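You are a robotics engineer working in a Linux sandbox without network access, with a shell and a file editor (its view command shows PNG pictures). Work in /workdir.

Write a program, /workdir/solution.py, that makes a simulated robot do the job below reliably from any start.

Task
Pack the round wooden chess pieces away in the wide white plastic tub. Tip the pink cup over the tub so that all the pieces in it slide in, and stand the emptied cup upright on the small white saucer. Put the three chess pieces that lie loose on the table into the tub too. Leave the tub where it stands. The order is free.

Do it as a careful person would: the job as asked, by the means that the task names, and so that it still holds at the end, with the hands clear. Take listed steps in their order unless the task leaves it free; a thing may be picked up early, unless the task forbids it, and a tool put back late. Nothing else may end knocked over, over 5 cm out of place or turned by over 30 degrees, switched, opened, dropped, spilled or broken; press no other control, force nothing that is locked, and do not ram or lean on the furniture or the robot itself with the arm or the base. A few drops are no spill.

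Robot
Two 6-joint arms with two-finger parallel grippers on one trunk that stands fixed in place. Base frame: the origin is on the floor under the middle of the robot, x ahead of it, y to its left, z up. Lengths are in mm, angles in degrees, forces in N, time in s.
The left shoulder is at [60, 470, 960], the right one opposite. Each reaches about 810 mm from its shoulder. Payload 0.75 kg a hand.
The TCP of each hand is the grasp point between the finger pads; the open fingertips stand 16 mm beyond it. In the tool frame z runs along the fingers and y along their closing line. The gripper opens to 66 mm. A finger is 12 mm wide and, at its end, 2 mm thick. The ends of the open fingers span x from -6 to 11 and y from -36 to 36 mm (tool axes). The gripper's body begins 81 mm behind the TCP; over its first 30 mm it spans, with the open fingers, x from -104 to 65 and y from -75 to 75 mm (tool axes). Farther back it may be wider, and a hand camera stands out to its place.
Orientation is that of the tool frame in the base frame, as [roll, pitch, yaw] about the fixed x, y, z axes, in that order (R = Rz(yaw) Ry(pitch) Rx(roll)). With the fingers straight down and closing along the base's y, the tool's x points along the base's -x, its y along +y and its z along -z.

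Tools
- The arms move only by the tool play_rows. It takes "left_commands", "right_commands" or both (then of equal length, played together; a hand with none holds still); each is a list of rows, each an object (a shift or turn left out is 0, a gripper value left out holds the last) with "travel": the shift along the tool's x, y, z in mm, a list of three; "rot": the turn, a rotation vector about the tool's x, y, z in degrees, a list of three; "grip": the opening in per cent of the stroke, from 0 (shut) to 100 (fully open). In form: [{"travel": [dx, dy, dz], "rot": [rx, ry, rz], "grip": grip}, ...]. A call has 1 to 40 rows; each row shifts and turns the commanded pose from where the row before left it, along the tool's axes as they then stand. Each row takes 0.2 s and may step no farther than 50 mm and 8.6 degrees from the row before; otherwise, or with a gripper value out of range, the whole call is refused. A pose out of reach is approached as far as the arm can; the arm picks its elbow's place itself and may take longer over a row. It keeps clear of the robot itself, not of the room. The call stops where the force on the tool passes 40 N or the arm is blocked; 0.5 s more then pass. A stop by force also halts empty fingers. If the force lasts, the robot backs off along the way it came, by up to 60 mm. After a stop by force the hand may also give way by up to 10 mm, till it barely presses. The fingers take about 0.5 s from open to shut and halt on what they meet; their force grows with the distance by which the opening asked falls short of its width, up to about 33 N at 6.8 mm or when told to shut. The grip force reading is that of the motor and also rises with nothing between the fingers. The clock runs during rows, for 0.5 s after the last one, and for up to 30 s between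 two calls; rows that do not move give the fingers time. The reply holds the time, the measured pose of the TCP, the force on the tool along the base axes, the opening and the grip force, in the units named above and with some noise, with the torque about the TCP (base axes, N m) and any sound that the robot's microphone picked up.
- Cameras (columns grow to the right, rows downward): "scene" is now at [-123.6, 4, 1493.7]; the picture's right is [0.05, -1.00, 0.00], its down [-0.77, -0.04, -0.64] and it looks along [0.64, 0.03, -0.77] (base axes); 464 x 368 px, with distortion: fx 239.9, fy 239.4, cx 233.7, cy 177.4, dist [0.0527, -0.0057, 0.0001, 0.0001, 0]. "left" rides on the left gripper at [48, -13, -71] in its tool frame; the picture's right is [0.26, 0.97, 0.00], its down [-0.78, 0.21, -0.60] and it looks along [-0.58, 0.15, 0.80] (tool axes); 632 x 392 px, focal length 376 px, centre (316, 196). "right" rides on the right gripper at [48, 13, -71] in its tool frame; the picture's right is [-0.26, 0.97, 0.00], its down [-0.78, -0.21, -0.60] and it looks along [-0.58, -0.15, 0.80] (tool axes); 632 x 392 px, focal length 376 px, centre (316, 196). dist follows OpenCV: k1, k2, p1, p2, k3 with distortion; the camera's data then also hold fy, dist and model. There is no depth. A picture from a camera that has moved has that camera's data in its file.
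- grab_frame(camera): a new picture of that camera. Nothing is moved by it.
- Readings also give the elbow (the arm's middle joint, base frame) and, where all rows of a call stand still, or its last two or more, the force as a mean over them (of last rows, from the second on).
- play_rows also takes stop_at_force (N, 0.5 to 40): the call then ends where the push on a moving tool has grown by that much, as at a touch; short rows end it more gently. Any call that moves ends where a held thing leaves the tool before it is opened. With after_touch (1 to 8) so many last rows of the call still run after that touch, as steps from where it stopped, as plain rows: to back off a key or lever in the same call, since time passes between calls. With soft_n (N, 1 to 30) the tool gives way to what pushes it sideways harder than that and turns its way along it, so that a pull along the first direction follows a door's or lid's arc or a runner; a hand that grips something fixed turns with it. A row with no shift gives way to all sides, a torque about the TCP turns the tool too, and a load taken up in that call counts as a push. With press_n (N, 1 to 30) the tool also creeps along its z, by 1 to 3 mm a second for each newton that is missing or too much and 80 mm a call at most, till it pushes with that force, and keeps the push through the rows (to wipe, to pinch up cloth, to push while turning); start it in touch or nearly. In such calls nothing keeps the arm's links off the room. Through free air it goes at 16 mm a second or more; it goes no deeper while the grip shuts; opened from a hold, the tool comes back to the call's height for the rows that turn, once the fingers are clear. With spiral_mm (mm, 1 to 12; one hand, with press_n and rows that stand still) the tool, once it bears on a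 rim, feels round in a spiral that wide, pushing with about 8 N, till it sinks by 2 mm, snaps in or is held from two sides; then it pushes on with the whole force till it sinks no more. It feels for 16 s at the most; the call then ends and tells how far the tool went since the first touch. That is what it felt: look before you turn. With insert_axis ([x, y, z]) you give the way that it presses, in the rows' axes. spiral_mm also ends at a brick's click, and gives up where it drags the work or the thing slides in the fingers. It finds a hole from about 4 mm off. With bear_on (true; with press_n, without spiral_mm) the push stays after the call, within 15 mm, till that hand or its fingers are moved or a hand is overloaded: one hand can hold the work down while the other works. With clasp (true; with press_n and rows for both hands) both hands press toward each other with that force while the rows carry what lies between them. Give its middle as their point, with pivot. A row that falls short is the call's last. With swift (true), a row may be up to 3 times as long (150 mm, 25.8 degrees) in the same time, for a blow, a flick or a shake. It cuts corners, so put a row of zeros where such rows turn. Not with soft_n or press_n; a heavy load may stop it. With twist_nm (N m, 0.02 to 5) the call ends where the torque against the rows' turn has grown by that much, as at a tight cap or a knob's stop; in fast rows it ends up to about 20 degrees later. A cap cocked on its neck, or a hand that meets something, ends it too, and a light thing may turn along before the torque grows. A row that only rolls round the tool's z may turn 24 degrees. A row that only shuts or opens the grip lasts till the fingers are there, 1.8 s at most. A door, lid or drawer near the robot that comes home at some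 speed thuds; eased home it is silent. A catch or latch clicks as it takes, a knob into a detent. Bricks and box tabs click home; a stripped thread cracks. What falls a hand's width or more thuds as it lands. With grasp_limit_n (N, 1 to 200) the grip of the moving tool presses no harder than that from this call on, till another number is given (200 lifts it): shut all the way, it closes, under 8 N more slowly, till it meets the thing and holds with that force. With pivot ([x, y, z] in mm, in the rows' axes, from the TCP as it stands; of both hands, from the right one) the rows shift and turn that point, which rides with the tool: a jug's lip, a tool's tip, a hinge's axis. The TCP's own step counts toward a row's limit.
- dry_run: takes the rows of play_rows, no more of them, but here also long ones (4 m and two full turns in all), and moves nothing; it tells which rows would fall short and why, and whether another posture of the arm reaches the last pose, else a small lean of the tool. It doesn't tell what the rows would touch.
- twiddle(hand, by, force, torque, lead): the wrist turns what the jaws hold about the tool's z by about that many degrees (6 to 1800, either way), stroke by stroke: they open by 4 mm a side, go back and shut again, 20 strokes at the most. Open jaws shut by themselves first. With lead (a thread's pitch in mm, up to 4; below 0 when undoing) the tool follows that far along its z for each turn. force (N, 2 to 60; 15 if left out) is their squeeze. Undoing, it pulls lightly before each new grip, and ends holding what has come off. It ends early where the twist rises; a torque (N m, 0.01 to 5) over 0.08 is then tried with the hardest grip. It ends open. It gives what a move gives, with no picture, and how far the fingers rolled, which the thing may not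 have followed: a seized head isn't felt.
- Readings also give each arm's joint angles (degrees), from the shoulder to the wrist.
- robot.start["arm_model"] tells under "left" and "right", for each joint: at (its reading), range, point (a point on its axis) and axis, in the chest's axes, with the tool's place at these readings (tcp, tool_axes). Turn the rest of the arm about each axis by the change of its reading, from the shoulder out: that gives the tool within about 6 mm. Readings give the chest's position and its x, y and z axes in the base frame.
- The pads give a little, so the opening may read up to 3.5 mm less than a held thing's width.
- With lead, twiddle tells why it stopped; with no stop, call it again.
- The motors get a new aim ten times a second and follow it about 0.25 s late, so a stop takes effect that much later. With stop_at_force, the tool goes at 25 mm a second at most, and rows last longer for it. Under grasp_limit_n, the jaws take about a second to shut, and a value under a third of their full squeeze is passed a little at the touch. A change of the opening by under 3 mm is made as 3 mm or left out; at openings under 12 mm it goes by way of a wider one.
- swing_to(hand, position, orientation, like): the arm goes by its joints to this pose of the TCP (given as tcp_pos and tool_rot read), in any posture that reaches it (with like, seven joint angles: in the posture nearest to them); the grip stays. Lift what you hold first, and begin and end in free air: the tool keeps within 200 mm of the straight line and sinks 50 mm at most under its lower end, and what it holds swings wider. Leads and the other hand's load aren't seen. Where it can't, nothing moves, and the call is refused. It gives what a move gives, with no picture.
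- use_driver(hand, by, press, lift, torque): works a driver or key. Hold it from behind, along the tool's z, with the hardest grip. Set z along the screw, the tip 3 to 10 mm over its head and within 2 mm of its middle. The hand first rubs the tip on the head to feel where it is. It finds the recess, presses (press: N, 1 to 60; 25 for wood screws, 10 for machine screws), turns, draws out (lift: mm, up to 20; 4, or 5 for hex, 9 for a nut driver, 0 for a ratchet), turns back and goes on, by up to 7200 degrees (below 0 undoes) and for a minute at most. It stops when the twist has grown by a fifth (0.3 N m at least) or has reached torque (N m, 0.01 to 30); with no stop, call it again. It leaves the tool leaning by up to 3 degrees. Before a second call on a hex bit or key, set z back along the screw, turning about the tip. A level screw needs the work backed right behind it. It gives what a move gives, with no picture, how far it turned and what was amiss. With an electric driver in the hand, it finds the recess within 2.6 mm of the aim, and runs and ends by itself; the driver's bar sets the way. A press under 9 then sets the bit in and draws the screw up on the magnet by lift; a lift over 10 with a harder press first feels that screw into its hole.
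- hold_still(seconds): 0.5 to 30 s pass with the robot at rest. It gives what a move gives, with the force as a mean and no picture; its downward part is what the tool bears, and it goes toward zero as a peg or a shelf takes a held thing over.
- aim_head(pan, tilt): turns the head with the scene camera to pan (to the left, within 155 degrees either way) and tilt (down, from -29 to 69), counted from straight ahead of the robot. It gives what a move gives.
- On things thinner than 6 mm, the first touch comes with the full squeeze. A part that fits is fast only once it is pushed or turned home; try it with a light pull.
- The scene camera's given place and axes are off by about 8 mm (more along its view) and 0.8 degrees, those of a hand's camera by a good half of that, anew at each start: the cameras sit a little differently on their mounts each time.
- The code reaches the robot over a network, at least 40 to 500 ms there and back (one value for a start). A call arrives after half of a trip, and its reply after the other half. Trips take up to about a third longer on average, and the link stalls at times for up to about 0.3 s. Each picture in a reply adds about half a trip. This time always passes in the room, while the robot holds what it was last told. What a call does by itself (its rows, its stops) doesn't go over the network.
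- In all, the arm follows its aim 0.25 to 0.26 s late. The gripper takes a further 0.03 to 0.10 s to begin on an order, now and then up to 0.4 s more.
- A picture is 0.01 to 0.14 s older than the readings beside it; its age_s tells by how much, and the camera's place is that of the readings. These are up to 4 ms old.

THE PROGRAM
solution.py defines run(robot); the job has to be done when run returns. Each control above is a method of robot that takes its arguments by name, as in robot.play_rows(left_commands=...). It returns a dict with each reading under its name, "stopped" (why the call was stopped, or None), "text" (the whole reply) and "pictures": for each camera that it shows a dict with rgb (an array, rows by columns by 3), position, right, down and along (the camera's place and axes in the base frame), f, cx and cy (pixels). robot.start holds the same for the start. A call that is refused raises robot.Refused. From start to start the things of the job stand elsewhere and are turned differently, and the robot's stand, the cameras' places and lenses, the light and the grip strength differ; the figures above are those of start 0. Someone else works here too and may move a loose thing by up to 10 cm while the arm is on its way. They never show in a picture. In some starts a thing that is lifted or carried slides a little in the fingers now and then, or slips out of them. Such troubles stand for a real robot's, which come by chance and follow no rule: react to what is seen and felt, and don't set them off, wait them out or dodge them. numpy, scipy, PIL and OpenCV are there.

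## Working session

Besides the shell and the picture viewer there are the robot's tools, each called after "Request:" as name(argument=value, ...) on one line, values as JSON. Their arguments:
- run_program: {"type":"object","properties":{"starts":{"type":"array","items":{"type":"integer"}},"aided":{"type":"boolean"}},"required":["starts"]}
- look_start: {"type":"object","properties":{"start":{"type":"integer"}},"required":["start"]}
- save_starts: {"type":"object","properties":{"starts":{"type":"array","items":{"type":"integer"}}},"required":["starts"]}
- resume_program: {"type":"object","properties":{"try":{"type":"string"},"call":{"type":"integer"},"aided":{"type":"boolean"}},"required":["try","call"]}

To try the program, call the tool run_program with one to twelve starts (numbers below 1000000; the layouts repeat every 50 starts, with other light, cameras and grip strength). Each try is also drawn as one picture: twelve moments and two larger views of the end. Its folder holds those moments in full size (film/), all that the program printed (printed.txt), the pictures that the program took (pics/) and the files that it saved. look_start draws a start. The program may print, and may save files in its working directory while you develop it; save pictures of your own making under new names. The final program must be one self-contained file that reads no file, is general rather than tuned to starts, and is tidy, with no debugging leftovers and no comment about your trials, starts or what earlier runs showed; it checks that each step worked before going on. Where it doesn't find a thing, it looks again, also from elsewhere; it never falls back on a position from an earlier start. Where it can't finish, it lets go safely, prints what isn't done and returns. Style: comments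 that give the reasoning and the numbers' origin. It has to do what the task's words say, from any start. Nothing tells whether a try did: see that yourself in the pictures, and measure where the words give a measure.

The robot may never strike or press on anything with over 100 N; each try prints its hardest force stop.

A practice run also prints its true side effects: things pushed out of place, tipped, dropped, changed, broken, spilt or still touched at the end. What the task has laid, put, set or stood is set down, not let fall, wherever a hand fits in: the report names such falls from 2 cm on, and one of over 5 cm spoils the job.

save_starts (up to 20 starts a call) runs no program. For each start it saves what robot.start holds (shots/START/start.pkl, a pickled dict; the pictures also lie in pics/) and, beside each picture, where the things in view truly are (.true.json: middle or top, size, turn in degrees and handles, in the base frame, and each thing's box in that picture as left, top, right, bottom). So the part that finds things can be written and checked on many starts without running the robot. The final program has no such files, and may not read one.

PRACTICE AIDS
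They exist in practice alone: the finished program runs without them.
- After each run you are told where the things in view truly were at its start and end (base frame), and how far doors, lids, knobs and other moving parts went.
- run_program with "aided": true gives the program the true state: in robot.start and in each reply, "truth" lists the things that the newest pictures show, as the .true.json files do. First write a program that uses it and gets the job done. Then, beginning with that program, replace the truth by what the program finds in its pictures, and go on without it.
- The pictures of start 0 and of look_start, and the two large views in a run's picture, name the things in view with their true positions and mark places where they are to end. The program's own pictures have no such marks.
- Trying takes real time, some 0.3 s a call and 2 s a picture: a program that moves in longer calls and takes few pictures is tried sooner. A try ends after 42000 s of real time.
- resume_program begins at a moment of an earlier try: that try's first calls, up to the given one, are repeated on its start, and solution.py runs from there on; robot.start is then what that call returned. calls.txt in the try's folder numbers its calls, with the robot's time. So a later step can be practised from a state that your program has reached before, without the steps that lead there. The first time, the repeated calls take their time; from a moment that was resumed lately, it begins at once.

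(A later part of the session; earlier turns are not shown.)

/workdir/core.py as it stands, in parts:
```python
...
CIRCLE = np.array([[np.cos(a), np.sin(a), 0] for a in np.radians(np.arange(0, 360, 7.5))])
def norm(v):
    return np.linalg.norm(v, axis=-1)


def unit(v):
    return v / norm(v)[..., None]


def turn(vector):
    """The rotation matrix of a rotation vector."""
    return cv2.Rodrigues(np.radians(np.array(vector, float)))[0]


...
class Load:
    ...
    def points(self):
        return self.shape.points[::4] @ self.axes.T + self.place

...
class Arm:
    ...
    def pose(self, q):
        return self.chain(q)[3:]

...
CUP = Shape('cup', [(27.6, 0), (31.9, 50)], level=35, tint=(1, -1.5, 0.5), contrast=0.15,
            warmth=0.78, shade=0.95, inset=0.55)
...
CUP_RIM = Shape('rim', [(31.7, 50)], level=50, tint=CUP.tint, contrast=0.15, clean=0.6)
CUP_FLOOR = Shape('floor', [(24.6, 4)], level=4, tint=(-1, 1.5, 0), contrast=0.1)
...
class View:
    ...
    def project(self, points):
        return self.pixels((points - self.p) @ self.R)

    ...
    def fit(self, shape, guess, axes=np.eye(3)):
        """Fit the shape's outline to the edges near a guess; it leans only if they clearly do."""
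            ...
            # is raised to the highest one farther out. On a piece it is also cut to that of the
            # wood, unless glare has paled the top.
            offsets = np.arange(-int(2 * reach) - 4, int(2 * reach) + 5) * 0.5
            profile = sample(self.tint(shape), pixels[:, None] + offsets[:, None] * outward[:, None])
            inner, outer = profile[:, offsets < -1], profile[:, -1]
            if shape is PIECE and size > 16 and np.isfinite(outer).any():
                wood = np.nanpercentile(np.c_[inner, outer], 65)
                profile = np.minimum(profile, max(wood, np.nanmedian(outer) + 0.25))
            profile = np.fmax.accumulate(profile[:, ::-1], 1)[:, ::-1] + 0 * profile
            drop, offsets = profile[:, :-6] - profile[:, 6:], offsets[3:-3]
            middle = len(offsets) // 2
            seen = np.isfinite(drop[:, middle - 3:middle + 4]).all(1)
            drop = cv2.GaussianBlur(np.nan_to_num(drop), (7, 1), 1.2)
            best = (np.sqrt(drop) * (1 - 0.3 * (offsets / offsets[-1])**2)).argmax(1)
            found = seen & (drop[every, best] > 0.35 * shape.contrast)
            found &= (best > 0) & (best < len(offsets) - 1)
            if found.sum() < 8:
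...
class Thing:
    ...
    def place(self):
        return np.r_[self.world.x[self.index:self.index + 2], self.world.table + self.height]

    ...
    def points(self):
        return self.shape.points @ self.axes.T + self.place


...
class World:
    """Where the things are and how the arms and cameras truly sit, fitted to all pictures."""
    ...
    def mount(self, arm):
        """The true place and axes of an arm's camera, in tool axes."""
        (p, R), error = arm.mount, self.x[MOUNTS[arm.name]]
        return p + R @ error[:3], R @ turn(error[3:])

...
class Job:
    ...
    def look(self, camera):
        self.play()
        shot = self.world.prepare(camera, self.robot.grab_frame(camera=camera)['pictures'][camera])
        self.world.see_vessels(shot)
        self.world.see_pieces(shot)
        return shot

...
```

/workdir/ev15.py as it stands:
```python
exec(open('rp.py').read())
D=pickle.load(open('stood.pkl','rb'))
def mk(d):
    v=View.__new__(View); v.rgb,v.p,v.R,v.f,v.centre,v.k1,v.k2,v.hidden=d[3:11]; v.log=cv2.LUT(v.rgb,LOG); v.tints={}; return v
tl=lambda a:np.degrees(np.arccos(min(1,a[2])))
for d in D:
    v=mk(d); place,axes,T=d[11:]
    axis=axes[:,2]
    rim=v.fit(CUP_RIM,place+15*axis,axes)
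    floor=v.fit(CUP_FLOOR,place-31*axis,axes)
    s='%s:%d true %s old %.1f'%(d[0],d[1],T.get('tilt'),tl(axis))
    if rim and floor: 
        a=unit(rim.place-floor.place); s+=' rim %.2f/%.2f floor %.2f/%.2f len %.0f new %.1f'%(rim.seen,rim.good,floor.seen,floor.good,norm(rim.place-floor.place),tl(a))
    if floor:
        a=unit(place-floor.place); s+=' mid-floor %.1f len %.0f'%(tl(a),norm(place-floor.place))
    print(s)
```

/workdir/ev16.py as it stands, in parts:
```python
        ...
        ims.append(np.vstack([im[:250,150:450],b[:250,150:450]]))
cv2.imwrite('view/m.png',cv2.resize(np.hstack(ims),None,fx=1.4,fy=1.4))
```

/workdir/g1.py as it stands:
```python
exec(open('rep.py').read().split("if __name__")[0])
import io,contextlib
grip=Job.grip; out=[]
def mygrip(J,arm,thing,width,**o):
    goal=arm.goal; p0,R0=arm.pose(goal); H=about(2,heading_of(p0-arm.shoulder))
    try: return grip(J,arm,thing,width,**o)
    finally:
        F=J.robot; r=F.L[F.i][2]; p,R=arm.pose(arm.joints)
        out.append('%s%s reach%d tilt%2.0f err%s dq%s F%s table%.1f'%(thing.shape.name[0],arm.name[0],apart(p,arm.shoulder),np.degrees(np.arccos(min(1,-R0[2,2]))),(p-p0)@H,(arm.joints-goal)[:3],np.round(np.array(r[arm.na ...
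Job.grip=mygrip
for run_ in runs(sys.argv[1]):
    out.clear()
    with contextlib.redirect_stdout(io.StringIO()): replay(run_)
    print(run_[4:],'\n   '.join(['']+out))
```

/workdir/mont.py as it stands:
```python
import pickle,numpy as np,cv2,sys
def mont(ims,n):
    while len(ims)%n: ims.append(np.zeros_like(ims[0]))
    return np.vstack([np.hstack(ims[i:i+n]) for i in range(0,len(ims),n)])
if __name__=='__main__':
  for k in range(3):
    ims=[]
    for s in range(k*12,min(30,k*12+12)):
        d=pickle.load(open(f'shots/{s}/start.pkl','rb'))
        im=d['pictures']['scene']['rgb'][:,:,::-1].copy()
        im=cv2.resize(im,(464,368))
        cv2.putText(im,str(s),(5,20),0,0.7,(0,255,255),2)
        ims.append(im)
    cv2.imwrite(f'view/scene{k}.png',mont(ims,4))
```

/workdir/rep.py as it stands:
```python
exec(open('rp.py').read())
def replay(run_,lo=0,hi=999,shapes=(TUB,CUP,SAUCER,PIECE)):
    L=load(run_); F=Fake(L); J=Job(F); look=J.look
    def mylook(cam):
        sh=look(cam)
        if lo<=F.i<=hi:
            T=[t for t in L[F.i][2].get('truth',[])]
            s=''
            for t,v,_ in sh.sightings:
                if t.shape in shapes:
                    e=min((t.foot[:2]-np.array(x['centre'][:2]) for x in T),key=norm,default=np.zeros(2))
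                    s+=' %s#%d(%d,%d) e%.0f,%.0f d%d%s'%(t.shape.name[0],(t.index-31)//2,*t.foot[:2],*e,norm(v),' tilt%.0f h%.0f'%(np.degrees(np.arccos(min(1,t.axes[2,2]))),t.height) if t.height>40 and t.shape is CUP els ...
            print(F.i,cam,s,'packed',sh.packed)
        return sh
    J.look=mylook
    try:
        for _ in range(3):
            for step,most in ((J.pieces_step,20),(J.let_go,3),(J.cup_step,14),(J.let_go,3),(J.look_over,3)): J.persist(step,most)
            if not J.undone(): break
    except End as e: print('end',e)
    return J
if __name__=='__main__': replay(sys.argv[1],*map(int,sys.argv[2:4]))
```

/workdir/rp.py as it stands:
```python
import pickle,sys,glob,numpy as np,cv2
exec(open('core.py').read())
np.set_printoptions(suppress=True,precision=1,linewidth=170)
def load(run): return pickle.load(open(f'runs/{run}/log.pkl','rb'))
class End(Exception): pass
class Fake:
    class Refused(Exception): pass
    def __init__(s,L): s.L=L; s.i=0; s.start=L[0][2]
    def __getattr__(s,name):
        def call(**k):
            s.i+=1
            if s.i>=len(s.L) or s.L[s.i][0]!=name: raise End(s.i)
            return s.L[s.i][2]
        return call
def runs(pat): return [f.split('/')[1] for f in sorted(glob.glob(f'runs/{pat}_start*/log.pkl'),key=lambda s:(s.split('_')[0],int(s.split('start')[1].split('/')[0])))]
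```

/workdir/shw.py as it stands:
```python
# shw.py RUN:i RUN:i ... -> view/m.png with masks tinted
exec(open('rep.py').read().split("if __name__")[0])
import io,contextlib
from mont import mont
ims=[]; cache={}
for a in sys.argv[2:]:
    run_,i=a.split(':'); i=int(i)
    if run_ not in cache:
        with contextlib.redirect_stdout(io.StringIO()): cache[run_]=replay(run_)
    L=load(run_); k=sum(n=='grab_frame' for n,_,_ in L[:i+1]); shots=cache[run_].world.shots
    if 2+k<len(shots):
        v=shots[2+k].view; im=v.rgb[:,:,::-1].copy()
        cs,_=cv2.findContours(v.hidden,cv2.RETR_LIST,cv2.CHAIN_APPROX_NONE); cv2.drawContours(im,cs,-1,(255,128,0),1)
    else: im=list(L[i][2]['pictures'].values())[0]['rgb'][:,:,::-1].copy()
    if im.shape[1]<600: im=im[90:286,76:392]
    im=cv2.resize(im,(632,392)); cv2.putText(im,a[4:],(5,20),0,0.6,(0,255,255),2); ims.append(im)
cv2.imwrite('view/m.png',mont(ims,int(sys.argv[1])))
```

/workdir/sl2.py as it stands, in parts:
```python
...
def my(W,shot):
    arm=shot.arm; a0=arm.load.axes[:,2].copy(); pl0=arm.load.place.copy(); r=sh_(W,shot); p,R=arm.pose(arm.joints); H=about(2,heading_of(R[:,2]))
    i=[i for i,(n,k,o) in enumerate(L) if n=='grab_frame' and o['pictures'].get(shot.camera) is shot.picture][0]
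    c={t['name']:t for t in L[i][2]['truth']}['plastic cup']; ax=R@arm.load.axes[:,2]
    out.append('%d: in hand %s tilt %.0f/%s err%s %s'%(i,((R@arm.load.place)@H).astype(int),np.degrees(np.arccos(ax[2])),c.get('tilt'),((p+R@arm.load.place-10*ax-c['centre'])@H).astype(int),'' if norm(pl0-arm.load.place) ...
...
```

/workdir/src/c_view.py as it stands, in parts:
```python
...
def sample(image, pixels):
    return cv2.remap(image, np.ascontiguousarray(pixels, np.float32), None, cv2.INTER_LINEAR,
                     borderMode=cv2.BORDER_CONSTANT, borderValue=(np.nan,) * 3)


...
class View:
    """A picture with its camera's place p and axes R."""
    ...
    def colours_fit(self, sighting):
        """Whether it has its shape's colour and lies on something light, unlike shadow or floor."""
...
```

```bash
cd /workdir && cp core.py core_014.py && cp stood.pkl stood13.pkl && cat > ev14.py <<'EOF'
exec(open('rep.py').read().split("if __name__")[0].replace("exec(open('rp.py').read())","exec(open('rp.py').read().replace('core.py','core_014.py'))"))
import io,contextlib
D=pickle.load(open('stood13.pkl','rb')); Hd=[]
prep=World.prepare; sh_=World.see_hold
for run_ in runs('014'):
    L=load(run_); idx=[0,0,0]+[i for i,(n,_,_) in enumerate(L) if n=='grab_frame']
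    def myprep(W,cam,pic):
        sh=prep(W,cam,pic); sh.hid=sh.view.hidden.copy(); return sh
    def myhold(W,shot):
        arm=shot.arm; i=idx[len(W.shots)-1]; c={t['name']:t for t in L[i][2]['truth']}['plastic cup']
        Hd.append((run_,i,shot.picture,W.mount(arm),arm.load.place.copy(),arm.load.axes.copy(),arm.pose(arm.joints),c)); return sh_(W,shot)
    World.prepare=myprep; World.see_hold=myhold
    with contextlib.redirect_stdout(io.StringIO()): J=replay(run_)
    W=J.world
    for i,sh in zip(idx,W.shots):
        for t,vec,_ in sh.sightings:
            if t.shape is CUP and t.height>40 and norm(vec)<260:
                T={t['name']:t for t in L[i][2]['truth']}; v=sh.view
                D.append((run_,i,sh.camera,v.rgb,v.p,v.R,v.f,v.centre,v.k1,v.k2,sh.hid,t.place,t.axes,T['plastic cup']))
pickle.dump(D,open('stood.pkl','wb')); pickle.dump(Hd,open('hold.pkl','wb')); print(len(D),len(Hd))
EOF
python3 ev14.py; cat > ev15b.py <<'EOF'
src=open('core.py').read()
old="            profile = np.fmax.accumulate(profile[:, ::-1], 1)[:, ::-1] + 0 * profile"
src=src.replace(old,"            if shape is not CUP_FLOOR:\n    "+old)
open('core_t.py','w').write(src)
exec(open('ev15.py').read().split('for d in D')[0].replace("exec(open('rp.py').read())","exec(open('rp.py').read().replace('core.py','core_t.py'))"))
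from mont import mont
ims=[]
for d in D:
    v=mk(d); place,axes,T=d[11:]
    axis=axes[:,2]; c=v.fit(CUP,place)
    rim=v.fit(CUP_RIM,c.place+15*c.axes[:,2],c.axes)
    s='%s:%d true %s outline %.1f/%.2f rim %.2f'%(d[0],d[1],T.get('tilt'),tl(c.axes[:,2]),c.good,rim.good)
    fl=[]
    for w in ([0,0,0],[14,0,0],[-14,0,0],[0,14,0],[0,-14,0]):
        A=turn(w); f=v.fit(CUP_FLOOR,rim.place-46*A[:,2],A)
        if f: fl.append(f)
    f=max(fl,key=lambda f:f.good); a=unit(rim.place-f.place)
    s+=' floor %.2f len %.0f tilt %.1f'%(f.good,norm(rim.place-f.place),tl(a))
    print(s)
    im=v.rgb[:,:,::-1].copy()
    for x,sh in ((rim,CUP_RIM),(f,CUP_FLOOR)): cv2.polylines(im,[v.project(sh.points@x.axes.T+x.place).astype(np.int32)],True,(0,255,0),1)
    u=v.project(place).astype(int); ims.append(cv2.copyMakeBorder(im,100,100,100,100,0)[u[1]:u[1]+200,u[0]:u[0]+200])
cv2.imwrite('view/m.png',mont(ims,7))
EOF
python3 ev15b.py
```

```text
27 24<string>:475: RuntimeWarning: invalid value encountered in sqrt
Traceback (most recent call last):
  File "/workdir/ev15b.py", line 17, in <module>
    f=max(fl,key=lambda f:f.good); a=unit(rim.place-f.place)
ValueError: max() iterable argument is empty
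```

View /workdir/view/m.png

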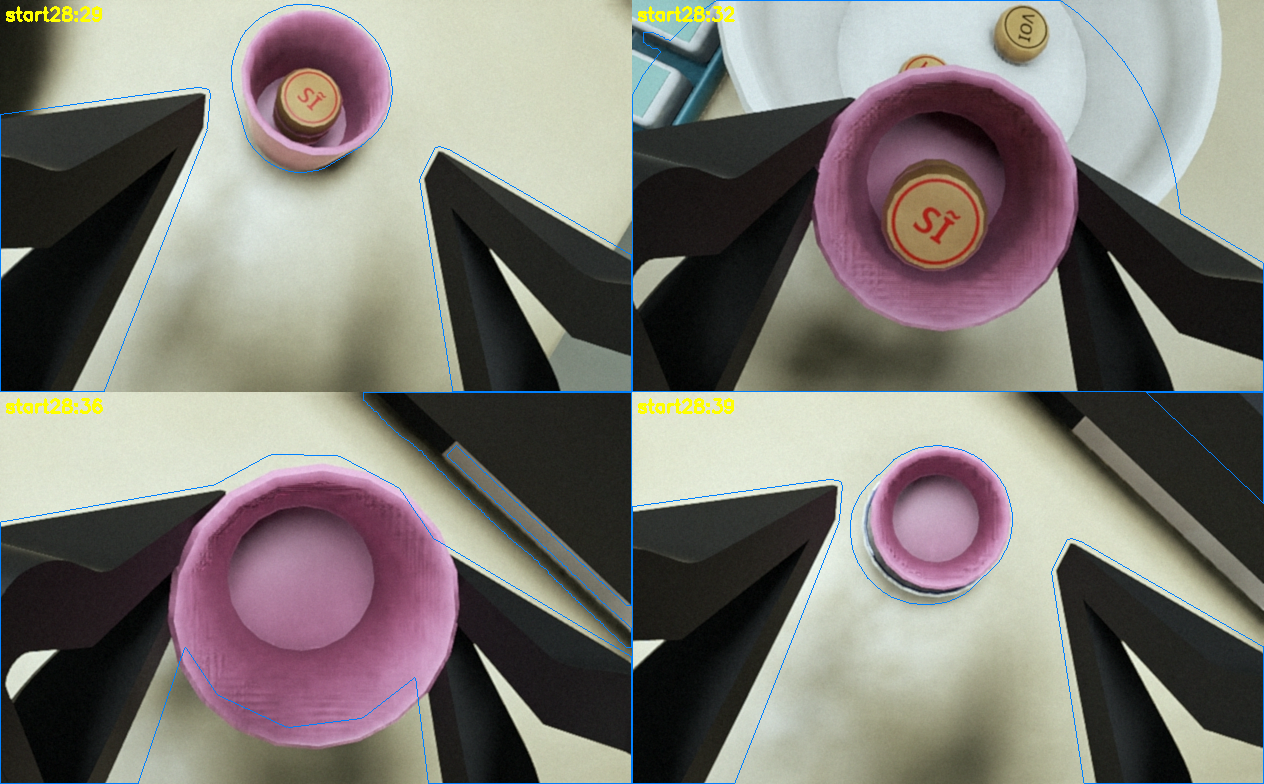

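```bash
cd /workdir && cat > ev15b.py <<'EOF'
exec(open('ev15.py').read().split('for d in D')[0])
from mont import mont
ims=[]
def inside(v,rim):
    v.hidden=np.ones_like(v.hidden); v.tints={}
    cv2.fillConvexPoly(v.hidden,cv2.convexHull(np.int32(v.project(0.88*CUP_RIM.points@rim.axes.T+rim.place))),0)
    fl=[]
    for w in ([0,0,0],[15,0,0],[-15,0,0],[0,15,0],[0,-15,0]):
        A=rim.axes@turn(w); f=v.fit(CUP_FLOOR,rim.place-46*A[:,2],A)
        if f: fl.append(f)
    return max(fl,key=lambda f:f.good*f.seen,default=None)
def draw(v,xs,c,r):
    im=v.rgb[:,:,::-1].copy()
    for x in xs:
        if x: cv2.polylines(im,[v.project(x.shape.points@x.axes.T+x.place).astype(np.int32)],True,(0,255,0),1+r//150)
    u=v.project(c).astype(int); ims.append(cv2.resize(cv2.copyMakeBorder(im,r,r,r,r,0)[u[1]:u[1]+2*r,u[0]:u[0]+2*r],(170,170)))
for d in D:
    v=mk(d); place,axes,T=d[11:]
    axis=axes[:,2]; c=v.fit(CUP,place)
    rim=v.fit(CUP_RIM,c.place+15*c.axes[:,2],c.axes)
    s='%s:%d true %s outline %.1f/%.2f rim %.2f'%(d[0],d[1],T.get('tilt'),tl(c.axes[:,2]),c.good,rim.good)
    f=inside(v,rim)
    if f: a=unit(rim.place-f.place); s+=' floor %.2f/%.2f len %.0f tilt %.1f'%(f.seen,f.good,norm(rim.place-f.place),tl(a))
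    print(s); draw(v,(rim,f),place,100)
for run_,i,pic,mount,place,axes,(p,R),T in pickle.load(open('hold.pkl','rb')):
    v=View(pic); v.p,v.R=mount; rim=v.fit(CUP_RIM,place+15*axes[:,2],axes); f=inside(v,rim)
    s='%s:%d true %s rim %.2f'%(run_,i,T.get('tilt'),rim.good)
    if f: a=unit(rim.place-f.place); s+=' floor %.2f/%.2f len %.0f tilt %.1f'%(f.seen,f.good,norm(rim.place-f.place),tl(R@a))
    print(s)
    if len(ims)<40 or '28' in run_: draw(v,(rim,f),rim.place,190)
cv2.imwrite('view/m.png',mont(ims,9))
EOF
python3 ev15b.py
```

```text
012_start25:33 true 0 outline 0.1/0.96 rim 0.76 floor 0.47/1.00 len 46 tilt 1.8
013_start2:76 true 9 outline 7.6/0.98 rim 0.91 floor 0.41/0.97 len 48 tilt 8.1
013_start2:78 true 9 outline 8.6/0.98 rim 0.92 floor 0.54/0.96 len 47 tilt 5.5
013_start2:85 true 0 outline 0.5/0.98 rim 0.97 floor 0.56/0.92 len 52 tilt 6.3
013_start3:37 true 1 outline 0.9/0.98 rim 0.97 floor 0.58/0.98 len 47 tilt 3.7
013_start4:61 true 6 outline 6.3/0.96 rim 0.91 floor 0.57/0.94 len 50 tilt 7.0
013_start7:55 true 2 outline 1.5/0.98 rim 0.83 floor 0.58/0.92 len 48 tilt 4.5
013_start8:35 true 1 outline 0.8/0.99 rim 1.00 floor 0.61/1.00 len 47 tilt 4.4
013_start9:37 true 0 outline 3.9/0.91 rim 0.90 floor 0.54/0.98 len 49 tilt 3.2
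013_start9:39 true 0 outline 4.3/0.99 rim 0.98 floor 0.78/1.00 len 43 tilt 0.6
013_start9:47 true 1 outline 3.8/0.99 rim 0.99 floor 0.67/0.98 len 44 tilt 1.7
013_start10:50 true 0 outline 0.8/0.99 rim 1.00 floor 0.59/1.00 len 45 tilt 2.9
013_start11:34 true 3 outline 1.9/0.99 rim 0.93 floor 0.60/0.98 len 47 tilt 5.6
013_start14:38 true 0 outline 0.7/0.81 rim 0.91 floor 0.57/0.98 len 47 tilt 3.3
013_start15:37 true 0 outline 1.9/0.78 rim 0.92 floor 0.59/0.92 len 45 tilt 1.3
013_start17:35 true 1 outline 2.9/0.91 rim 0.94 floor 0.51/1.00 len 44 tilt 2.7
014_start2:37 true 0 outline 0.5/0.98 rim 1.00 floor 0.56/0.96 len 49 tilt 4.8
014_start4:41 true 4 outline 6.2/0.99 rim 1.00 floor 0.67/0.98 len 44 tilt 5.3
014_start10:35 true 0 outline 0.5/0.97 rim 1.00 floor 0.58/0.96 len 46 tilt 3.7
014_start18:38 true 1 outline 0.4/0.99 rim 0.99 floor 0.60/0.96 len 48 tilt 3.5
014_start19:38 true 1 outline 0.2/0.93 rim 0.97 floor 0.54/1.00 len 44 tilt 0.3
014_start21:44 true 1 outline 0.4/0.97 rim 0.92 floor 0.60/0.96 len 47 tilt 2.5
014_start22:47 true 1 outline 1.0/1.00 rim 0.97 floor 0.53/0.96 len 51 tilt 5.1
014_start23:49 true 7 outline 5.2/0.98 rim 0.98 floor 0.62/1.00 len 42 tilt 5.1
014_start24:38 true 1 outline 0.7/0.98 rim 0.97 floor 0.56/0.94 len 51 tilt 5.0
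014_start27:37 true 1 outline 3.0/0.89 rim 0.97 floor 0.57/0.98 len 49 tilt 5.0
014_start28:39 true 20 outline 2.4/0.86 rim 1.00 floor 1.00/0.99 len 43 tilt 19.7
014_start2:31 true 0 rim 0.98 floor 1.00/0.93 len 45 tilt 0.8
014_start2:34 true 1 rim 1.00 floor 1.00/1.00 len 46 tilt 0.1
014_start4:34 true 2 rim 1.00 floor 1.00/1.00 len 46 tilt 1.2
014_start4:38 true 3 rim 1.00 floor 1.00/1.00 len 46 tilt 2.3
014_start10:28 true 1 rim 1.00 floor 1.00/1.00 len 46 tilt 1.3
014_start10:32 true 2 rim 1.00 floor 1.00/1.00 len 46 tilt 1.8
014_start18:31 true 1 rim 1.00 floor 1.00/1.00 len 46 tilt 1.2
014_start18:35 true 1 rim 1.00 floor 1.00/1.00 len 46 tilt 0.3
014_start19:32 true 1 rim 1.00 floor 1.00/1.00 len 45 tilt 1.5
014_start19:35 true 1 rim 1.00 floor 1.00/1.00 len 45 tilt 0.4
014_start20:29 true 0 rim 1.00 floor 1.00/1.00 len 88 tilt 11.7
014_start20:33 true 2 rim 0.97 floor 1.00/1.00 len 47 tilt 2.1
014_start21:37 true 2 rim 1.00 floor 1.00/1.00 len 46 tilt 1.6
014_start21:41 true 2 rim 1.00 floor 1.00/1.00 len 47 tilt 1.5
014_start22:40 true 1 rim 1.00 floor 1.00/1.00 len 89 tilt 12.4
014_start22:44 true 0 rim 1.00 floor 1.00/1.00 len 46 tilt 0.5
014_start23:43 true 2 rim 1.00 floor 1.00/0.99 len 101 tilt 13.7
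014_start23:46 true 3 rim 0.99 floor 1.00/1.00 len 46 tilt 2.5
014_start24:31 true 0 rim 1.00 floor 1.00/0.83 len 46 tilt 0.9
014_start24:35 true 0 rim 1.00 floor 1.00/1.00 len 46 tilt 0.2
014_start27:30 true 1 rim 1.00 floor 1.00/0.99 len 91 tilt 11.0
014_start27:34 true 0 rim 1.00 floor 1.00/1.00 len 47 tilt 0.5
014_start28:32 true 17 rim 0.97 floor 1.00/0.90 len 96 tilt 7.5
014_start28:36 true 19 rim 0.99 floor 1.00/1.00 len 45 tilt 14.6
```

View /workdir/view/m.png

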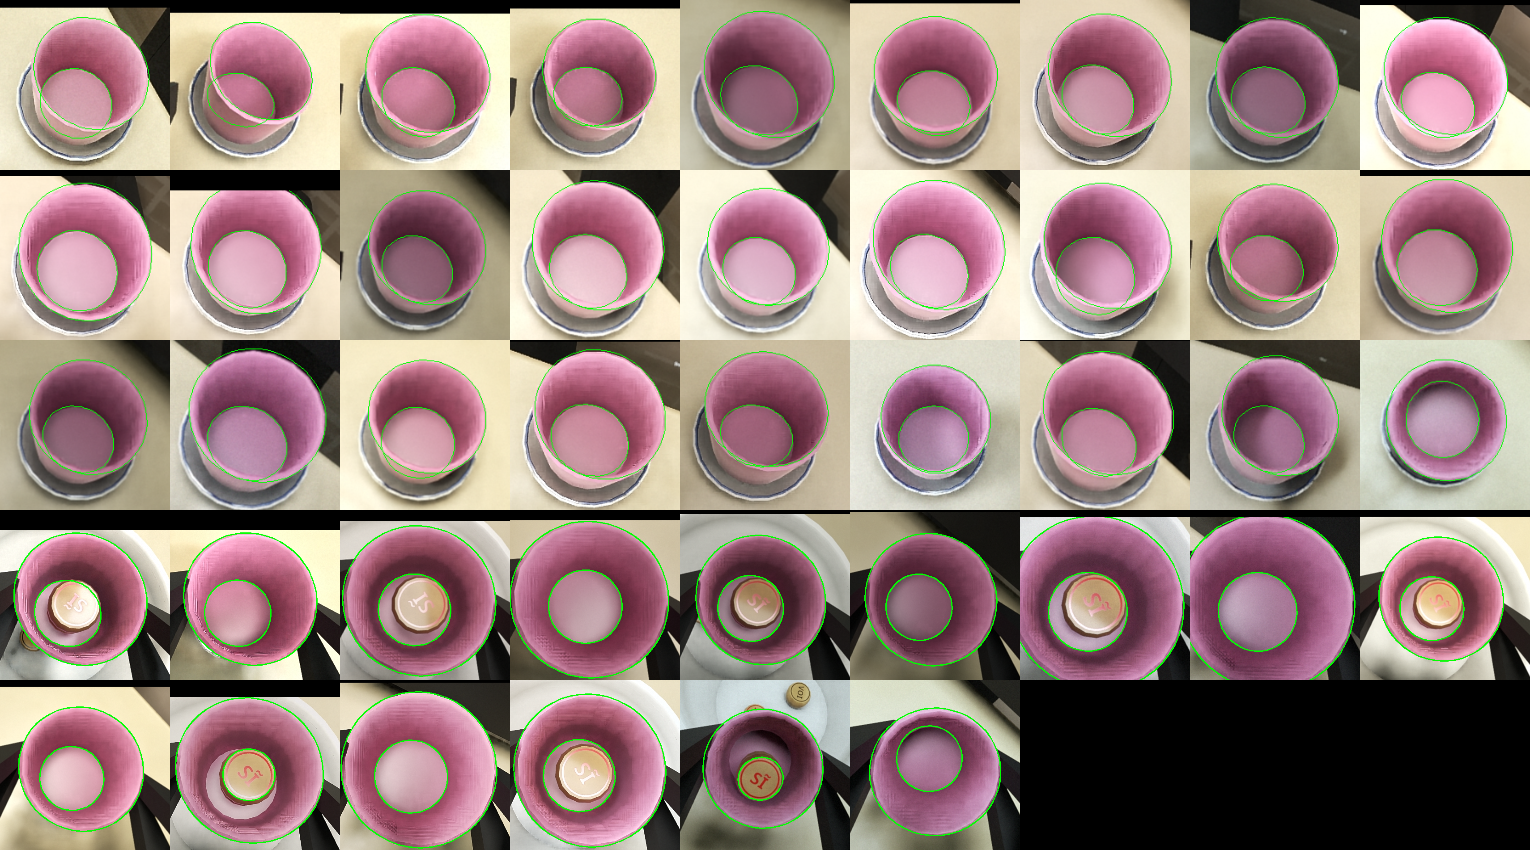

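```bash
cd /workdir && python3 g1.py 014 | grep -A7 -E "start23|start28" | cut -c1-120; python3 moves.py 014_start23 | sed -n 8,36p | cut -c1-200; python3 rep.py 014_start23 6 35; for s in 2 4 10 18 19 20 21 22 23 24 27; do python3 rep.py 014_start$s | tail -7 | head -3 | cut -c1-100 | tr '\n' '|'; echo; done
```

```text
start23 
   pl reach635 tilt24 err[ 2.   0.3 -0.5] dq[ 0.   0.4 -0.7] F[-29  -2   5] table729.6
   pl reach658 tilt36 err[-2.1  5.2  1.5] dq[ 0.4 -0.5  0.6] F[ 8  0 -2] table729.4
   pl reach660 tilt36 err[ 1.9 -0.4  7.3] dq[ 0.  -0.7 -0.1] F[-7  0  5] table729.5
   pr reach438 tilt 0 err[4.2 0.4 2.2] dq[ 0.1 -0.  -0.6] F[-8  0  5] table730.7
   pl reach583 tilt 0 err[5.3 1.3 8.5] dq[ 0.1 -0.8 -0.1] F[-23  -2   4] table730.0
   cl reach449 tilt46 err[ 3.3 -2.9  6.3] dq[-0.1 -0.6  0.2] F[12  4 -1] table729.7
start24 
--
start28 
   pr reach466 tilt 0 err[1.3 1.1 0.5] dq[ 0.1  0.1 -0.4] F[-12   0   5] table730.2
   pl reach549 tilt 0 err[2.2 1.5 0.7] dq[ 0.1  0.1 -0.4] F[-17   0   9] table729.4
   pr reach465 tilt12 err[ 0.2 -0.   1.9] dq[ 0.  -0.3  0.1] F[-11   1   8] table729.6
   cl reach427 tilt46 err[-0.4 -0.3 -1.8] dq[ 0.   0.3 -0.1] F[ 8  4 -3] table729.5
6 play {'l': 4} t7.9 L[564  79 751] w44 R[ 325 -399 1010] w66  | black elephant [569  74 741] 
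7 play {'l': 14} t11.3 L[410 -53 780] w66 R[ 325 -399 1010] w66  | basin [581  52 760] 
8 grab left |  
9 play {'l': 4} t13.1 L[438 -70 750] w40 R[ 325 -399 1010] w66 stopped in row 4 (left hand): the force on the tool passed its limit at 40 N (the readings are from after the stop); the commanded pose i
10 play {'l': 6} t15.1 L[407 -59 785] w66 R[ 324 -399 1009] w66  |  
11 grab left |  
12 grab left |  
13 play {'l': 4} t17.8 L[440 -71 756] w30 R[ 324 -399 1009] w66  | red horse [448 -72 737] 
14 play {'l': 7} t19.9 L[604  35 847] w30 R[ 324 -399 1009] w66  | red horse [609  33 827] tilt1 
15 grab left | red horse [609  34 825] tilt1 
16 grab right |  
17 play {'l': 4} t21.9 L[608  33 775] w44 R[ 324 -399 1009] w66  | red horse [612  33 741] 
18 play {'l': 9, 'r': 9} t24.4 L[ 332  399 1013] w66 R[ 380 -193  794] w66  |  
19 grab right |  
20 play {'r': 4} t26.3 L[ 330  400 1012] w66 R[ 388 -186  750] w30  |  
21 play {'r': 9} t28.9 L[ 330  400 1012] w66 R[338 -42 751] w43  | black general [335 -39 737] 
22 play {'l': 9, 'r': 9} t31.4 L[333 -29 800] w66 R[ 326 -396 1015] w66  |  
23 grab left |  
24 grab scene |  
25 play {'l': 2} t32.6 L[228   5 957] w66 R[ 324 -399 1014] w66  |  
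26 grab left |  
27 play {'l': 6} t34.6 L[ 331  396 1013] w66 R[ 323 -399 1014] w66  |  
28 grab scene |  
29 grab left |  
30 grab right |  
31 play {'l': 7} t37.4 L[332 -43 799] w66 R[ 323 -399 1014] w66  |  
32 grab left |  
33 play {'l': 4} t39.3 L[340 -43 755] w29 R[ 323 -399 1014] w66  | black general [338 -43 737] 
34 play {'l': 9} t41.7 L[550  41 853] w29 R[ 322 -399 1014] w66  | black general [557  32 837] tilt23 
8 left  p#4(438,-78) e-5,-3 d142 packed 0
Stopped: stopped in row 4 (left hand): the force on the tool passed its limit at 40 N (the readings are from after the stop); the commanded pose is now the measured one
11 left  p#6(442,-73) e-4,-3 d147 packed 0
12 left  p#6(442,-72) e-4,-3 d147 packed 0
15 left  packed 0
16 right  t#0(580,48) e-0,-3 d620 p#5(382,-186) e-1,-0 d446 packed 0
19 right  p#5(384,-185) e2,0 d142 packed 0
23 left  packed 0
24 scene  t#0(582,49) e2,-3 d1019 s#2(329,90) e2,-0 d867 packed 0
26 left  t#0(582,49) e2,-2 d460 s#2(328,91) e1,0 d329 packed 0
28 scene  t#0(583,49) e2,-2 d1011 c#1(453,250) e4,0 d1007 s#2(328,91) e2,0 d881 packed 0
29 left  t#0(582,50) e1,-1 d563 c#1(450,250) e1,0 d409 s#2(327,91) e0,0 d490 packed 0
30 right  t#0(582,51) e2,-1 d624 c#1(450,250) e1,1 d800 s#2(327,91) e1,1 d636 p#8(336,-36) e1,3 d543 packed 0
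32 left  p#8(335,-37) e1,1 d145 packed 0
35 left  t#0(582,51) e1,-0 d154 packed 1
28 left  t#0(543,82) e1,2 d265 c#1(449,251) e-0,2 d176 packed 2|31 left  t#0(542,81) e2,-0 d149 packed 0|33 right  t#0(542,81) e0,1 d639 s#2(349,301) e0,1 d825 packed 0|
34 left  t#0(539,33) e-3,2 d141 packed 0|36 right  t#0(539,32) e-6,1 d577 packed 0|37 scene  t#0(540,33) e-6,1 d950 packed 0|
28 left  packed 0|30 right  t#0(508,36) e6,1 d594 packed 0|31 scene  packed 0|
31 left  t#0(534,-44) e1,1 d131 packed 0|33 right  t#0(535,-44) e2,2 d542 packed 0|34 scene  t#0(535,-44) e2,2 d951 packed 0|
29 left  c#1(449,247) e-1,-3 d169 s#2(353,244) e-0,-2 d227 packed 0|32 left  t#0(550,52) e1,3 d141 packed 0|34 right  t#0(550,52) e-1,-5 d611 s#2(353,244) e-0,-3 d763 packed 0|
29 left  t#0(484,-48) e-4,-4 d146 packed 0|31 right  t#0(484,-48) e-4,-5 d528 packed 0|32 scene  t#0(484,-47) e-5,-4 d921 packed 0|
37 left  packed 0|39 right  t#0(561,38) e-1,-2 d590 packed 0|40 scene  t#0(561,38) e-1,-2 d945 packed 0|
40 left  t#0(606,99) e2,2 d143 packed 0|42 right  t#0(606,99) e5,-1 d690 packed 0|43 scene  t#0(606,99) e4,-1 d1017 packed 0|
40 left  c#1(449,251) e-1,2 d180 packed 0|43 left  t#0(581,52) e1,1 d140 packed 0|45 right  t#0(581,52) e0,0 d626 s#2(326,92) e-0,1 d631 packed 0|
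31 left  t#0(583,-49) e3,1 d145 packed 0|33 right  t#0(582,-50) e3,-0 d560 packed 0|34 scene  t#0(582,-50) e3,-0 d999 packed 0|
30 left  packed 0|32 right  t#5(559,-3) e-0,-4 d599 packed 0|33 scene  s#1(271,238) e1,1 d845 packed 0|
```

```bash
cd /workdir && python3 shw.py 3 014_start23:23 014_start23:26 014_start23:28 014_start23:29 014_start23:32 014_start22:20; python3 moves.py 014_start22 | sed -n 19,28p | cut -c1-200;  python3 rep.py 014_start22 17 27
```

```text
17 play {'l': 4} t23.8 L[572 119 749] w44 R[ 329 -398 1007] w66  | red horse [577 113 741] 
18 play {'l': 11, 'r': 11} t26.8 L[ 328  397 1009] w66 R[ 568 -214  791] w66  | black general [ 550 -263  737] 
19 grab right |  
20 grab scene |  
21 play {'r': 2} t29.2 L[ 324  399 1008] w66 R[ 579 -266  974] w66  |  
22 grab right |  
23 play {'r': 5} t31.5 L[ 324  399 1008] w66 R[ 546 -269  791] w66  |  
24 grab right |  
25 play {'r': 4} t33.8 L[ 324  399 1008] w66 R[ 554 -259  749] w30  |  
26 play {'r': 11} t37.0 L[ 323  399 1008] w66 R[337   0 749] w44  | black general [339   0 737] 
19 right  packed 0
20 scene  t#0(607,96) e4,-2 d1018 c#1(502,300) e2,0 d1042 s#2(383,297) e2,1 d953 packed 0
22 right  p#7(548,-261) e-2,2 d318 packed 0
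24 right  p#7(550,-259) e0,3 d138 packed 0
```

View /workdir/view/m.png

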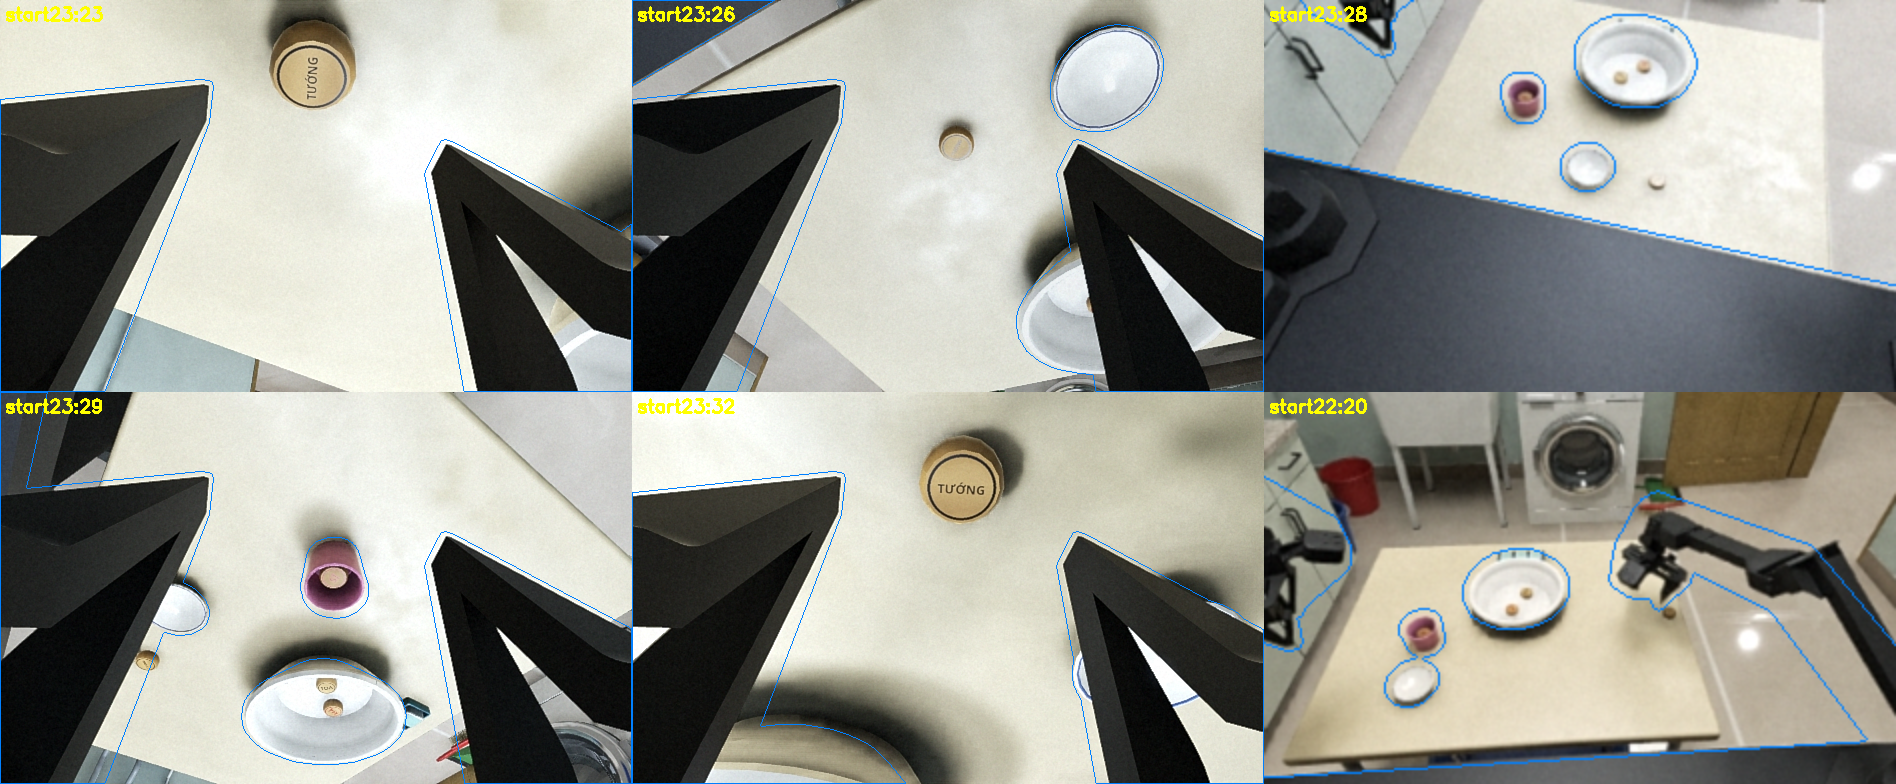

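```bash
cd /workdir && cat > why.py <<'EOF'
# why.py RUN i [shape]: all fits tried in that look
exec(open('rep.py').read().split("if __name__")[0])
import io,contextlib
run_=sys.argv[1]; want=[int(a) for a in sys.argv[2].split(',')]; shape=globals()[sys.argv[3] if len(sys.argv)>3 else 'PIECE']
L=load(run_); fit=View.fit; out=[]
def myfit(v,sh,guess,*a):
    r=fit(v,sh,guess,*a)
    for i in want:
        if sh is shape and any(p['rgb'] is v.rgb for p in L[i][2]['pictures'].values()):
            s='%d guess %s'%(i,guess)
            if r:
                inside,around=(sample(v.log,v.project(r.place+ring)[None])[0] for ring in (np.vstack([0.3*sh.points,0.7*sh.points]),(1.3+8/sh.radius+2/r.size)*sh.radius*CIRCLE)); m=np.nanmedian(inside,0)
                s+=' -> %s seen %.2f good %.2f size %.1f scale %.2f col %s warm %.2f shade %.2f'%(r.place,r.seen,r.good,r.size,(v.p[2]-guess[2])/(v.p-r.place)[2],v.colours_fit(r),m[0]-m[2],np.nanpercentile(around[:,0],70)-m[0])
            out.append(s)
    return r
View.fit=myfit; load=lambda r:L
with contextlib.redirect_stdout(io.StringIO()): J=replay(run_)
print('\n'.join(out))
EOF
python3 why.py 014_start23 23,26,28; python3 why.py 014_start22 20
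```

```text
23 guess [338.3 -43.2 737.7] -> [331.9 -35.2 743. ] seen 1.00 good 0.62 size 42.6 scale 1.04 col True warm 0.36 shade 0.13
23 guess [332.1 -36.8 737.7] -> [331.9 -35.2 743. ] seen 1.00 good 0.61 size 42.6 scale 1.04 col True warm 0.36 shade 0.13
26 guess [332.1 -36.8 737.4] -> [340.7 -40.4 724.8] seen 1.00 good 0.71 size 16.8 scale 0.96 col True warm 0.24 shade 0.13
26 guess [519.4  -8.8 737.4] -> [477.7  -4.8 774.1] seen 1.00 good 0.41 size 15.1 scale 1.14 col False warm 0.08 shade 1.59
26 guess [287.4  83.4 737.4] -> [324.7 105.4 641.1] seen 1.00 good 0.29 size 14.0 scale 0.75 col False warm 0.13 shade 1.05
26 guess [ 544.5 -453.2  737.4] -> [ 501.1 -405.8  774.8] seen 0.58 good 0.67 size 10.0 scale 1.14 col True warm 0.14 shade 0.34
26 guess [293.  122.5 737.4] -> [287.1 126.3 743.1] seen 0.56 good 0.17 size 18.4 scale 1.02 col True warm 0.12 shade 0.31
28 guess [572.5  75.  737.3] -> [613.6  78.4 695. ] seen 1.00 good 1.00 size 3.4 scale 0.95 col True warm 0.28 shade 0.17
28 guess [614.4  33.1 737.3] -> [660.8  33.  693.9] seen 1.00 good 1.00 size 3.3 scale 0.95 col True warm 0.30 shade 0.15
28 guess [513.8  -8.8 737.3] -> [477.3 -14.3 773.9] seen 1.00 good 0.58 size 4.0 scale 1.05 col False warm 0.10 shade 1.33
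28 guess [494.2  69.4 737.3] -> [523.5  80.4 701.3] seen 1.00 good 0.62 size 3.6 scale 0.95 col False warm 0.19 shade 1.27
28 guess [287.4  97.4 737.3] -> [327.  102.5 668.8] seen 1.00 good 0.25 size 4.0 scale 0.92 col True warm 0.12 shade 0.45
28 guess [547.3 150.5 737.3] -> [572.1 158.6 708.9] seen 1.00 good 0.54 size 3.5 scale 0.96 col True warm 0.17 shade 0.58
28 guess [494.2  21.9 737.3] -> [459.3  21.5 775.2] seen 1.00 good 0.71 size 4.0 scale 1.05 col False warm 0.15 shade 1.28
28 guess [494.2  41.5 737.3] -> [370.6  41.6 874.1] seen 1.00 good 0.58 size 4.7 scale 1.22 col False warm 0.12 shade 1.22
28 guess [323.7 -36.8 737.3] -> [300.2 -33.6 794.3] seen 1.00 good 0.62 size 4.6 scale 1.08 col True warm 0.08 shade 0.00
20 guess [580.9 114.2 737.5] -> [644.7 125.6 668.1] seen 1.00 good 1.00 size 3.0 scale 0.92 col True warm 0.61 shade 0.25
20 guess [634.   80.6 737.5] -> [687.3  86.3 684.1] seen 1.00 good 1.00 size 2.9 scale 0.94 col True warm 0.49 shade 0.32
20 guess [ 547.3 -266.   737.5] -> [ 561.4 -267.2  726. ] seen 0.71 good 1.00 size 3.2 scale 0.99 col True warm 0.59 shade 0.42
20 guess [541.7  30.3 737.5] -> [511.4  18.  772.8] seen 1.00 good 0.54 size 3.5 scale 1.05 col False warm 0.30 shade 1.34
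20 guess [555.7 195.2 737.5] -> [587.8 201.1 697.2] seen 1.00 good 0.62 size 3.1 scale 0.95 col False warm 0.31 shade 1.05
20 guess [525.  144.9 737.5] -> [477.8 141.6 787. ] seen 1.00 good 0.67 size 3.6 scale 1.07 col False warm 0.32 shade 1.30
20 guess [343.3 293.  737.5] -> [389.  316.1 669.8] seen 1.00 good 0.17 size 3.3 scale 0.92 col False warm 0.24 shade 0.79
20 guess [ 239.9 -204.5  737.5] -> [ 251.3 -215.4  700.1] seen 0.67 good 0.50 size 3.7 scale 0.95 col False warm 0.31 shade 1.28
20 guess [513.8  94.6 737.5] -> [500.2  98.8 746.9] seen 1.00 good 0.62 size 3.4 scale 1.01 col False warm 0.34 shade 1.47
20 guess [513.8 111.4 737.5] -> [514.6 112.7 731.6] seen 1.00 good 0.75 size 3.4 scale 0.99 col False warm 0.37 shade 1.44
20 guess [516.6  72.2 737.5] -> [471.4  59.6 786.9] seen 1.00 good 0.54 size 3.6 scale 1.07 col False warm 0.34 shade 1.35
20 guess [239.9 -81.5 737.5] -> [245.5 -88.2 711.4] seen 0.67 good 0.56 size 3.8 scale 0.97 col False warm -0.11 shade 1.70
```

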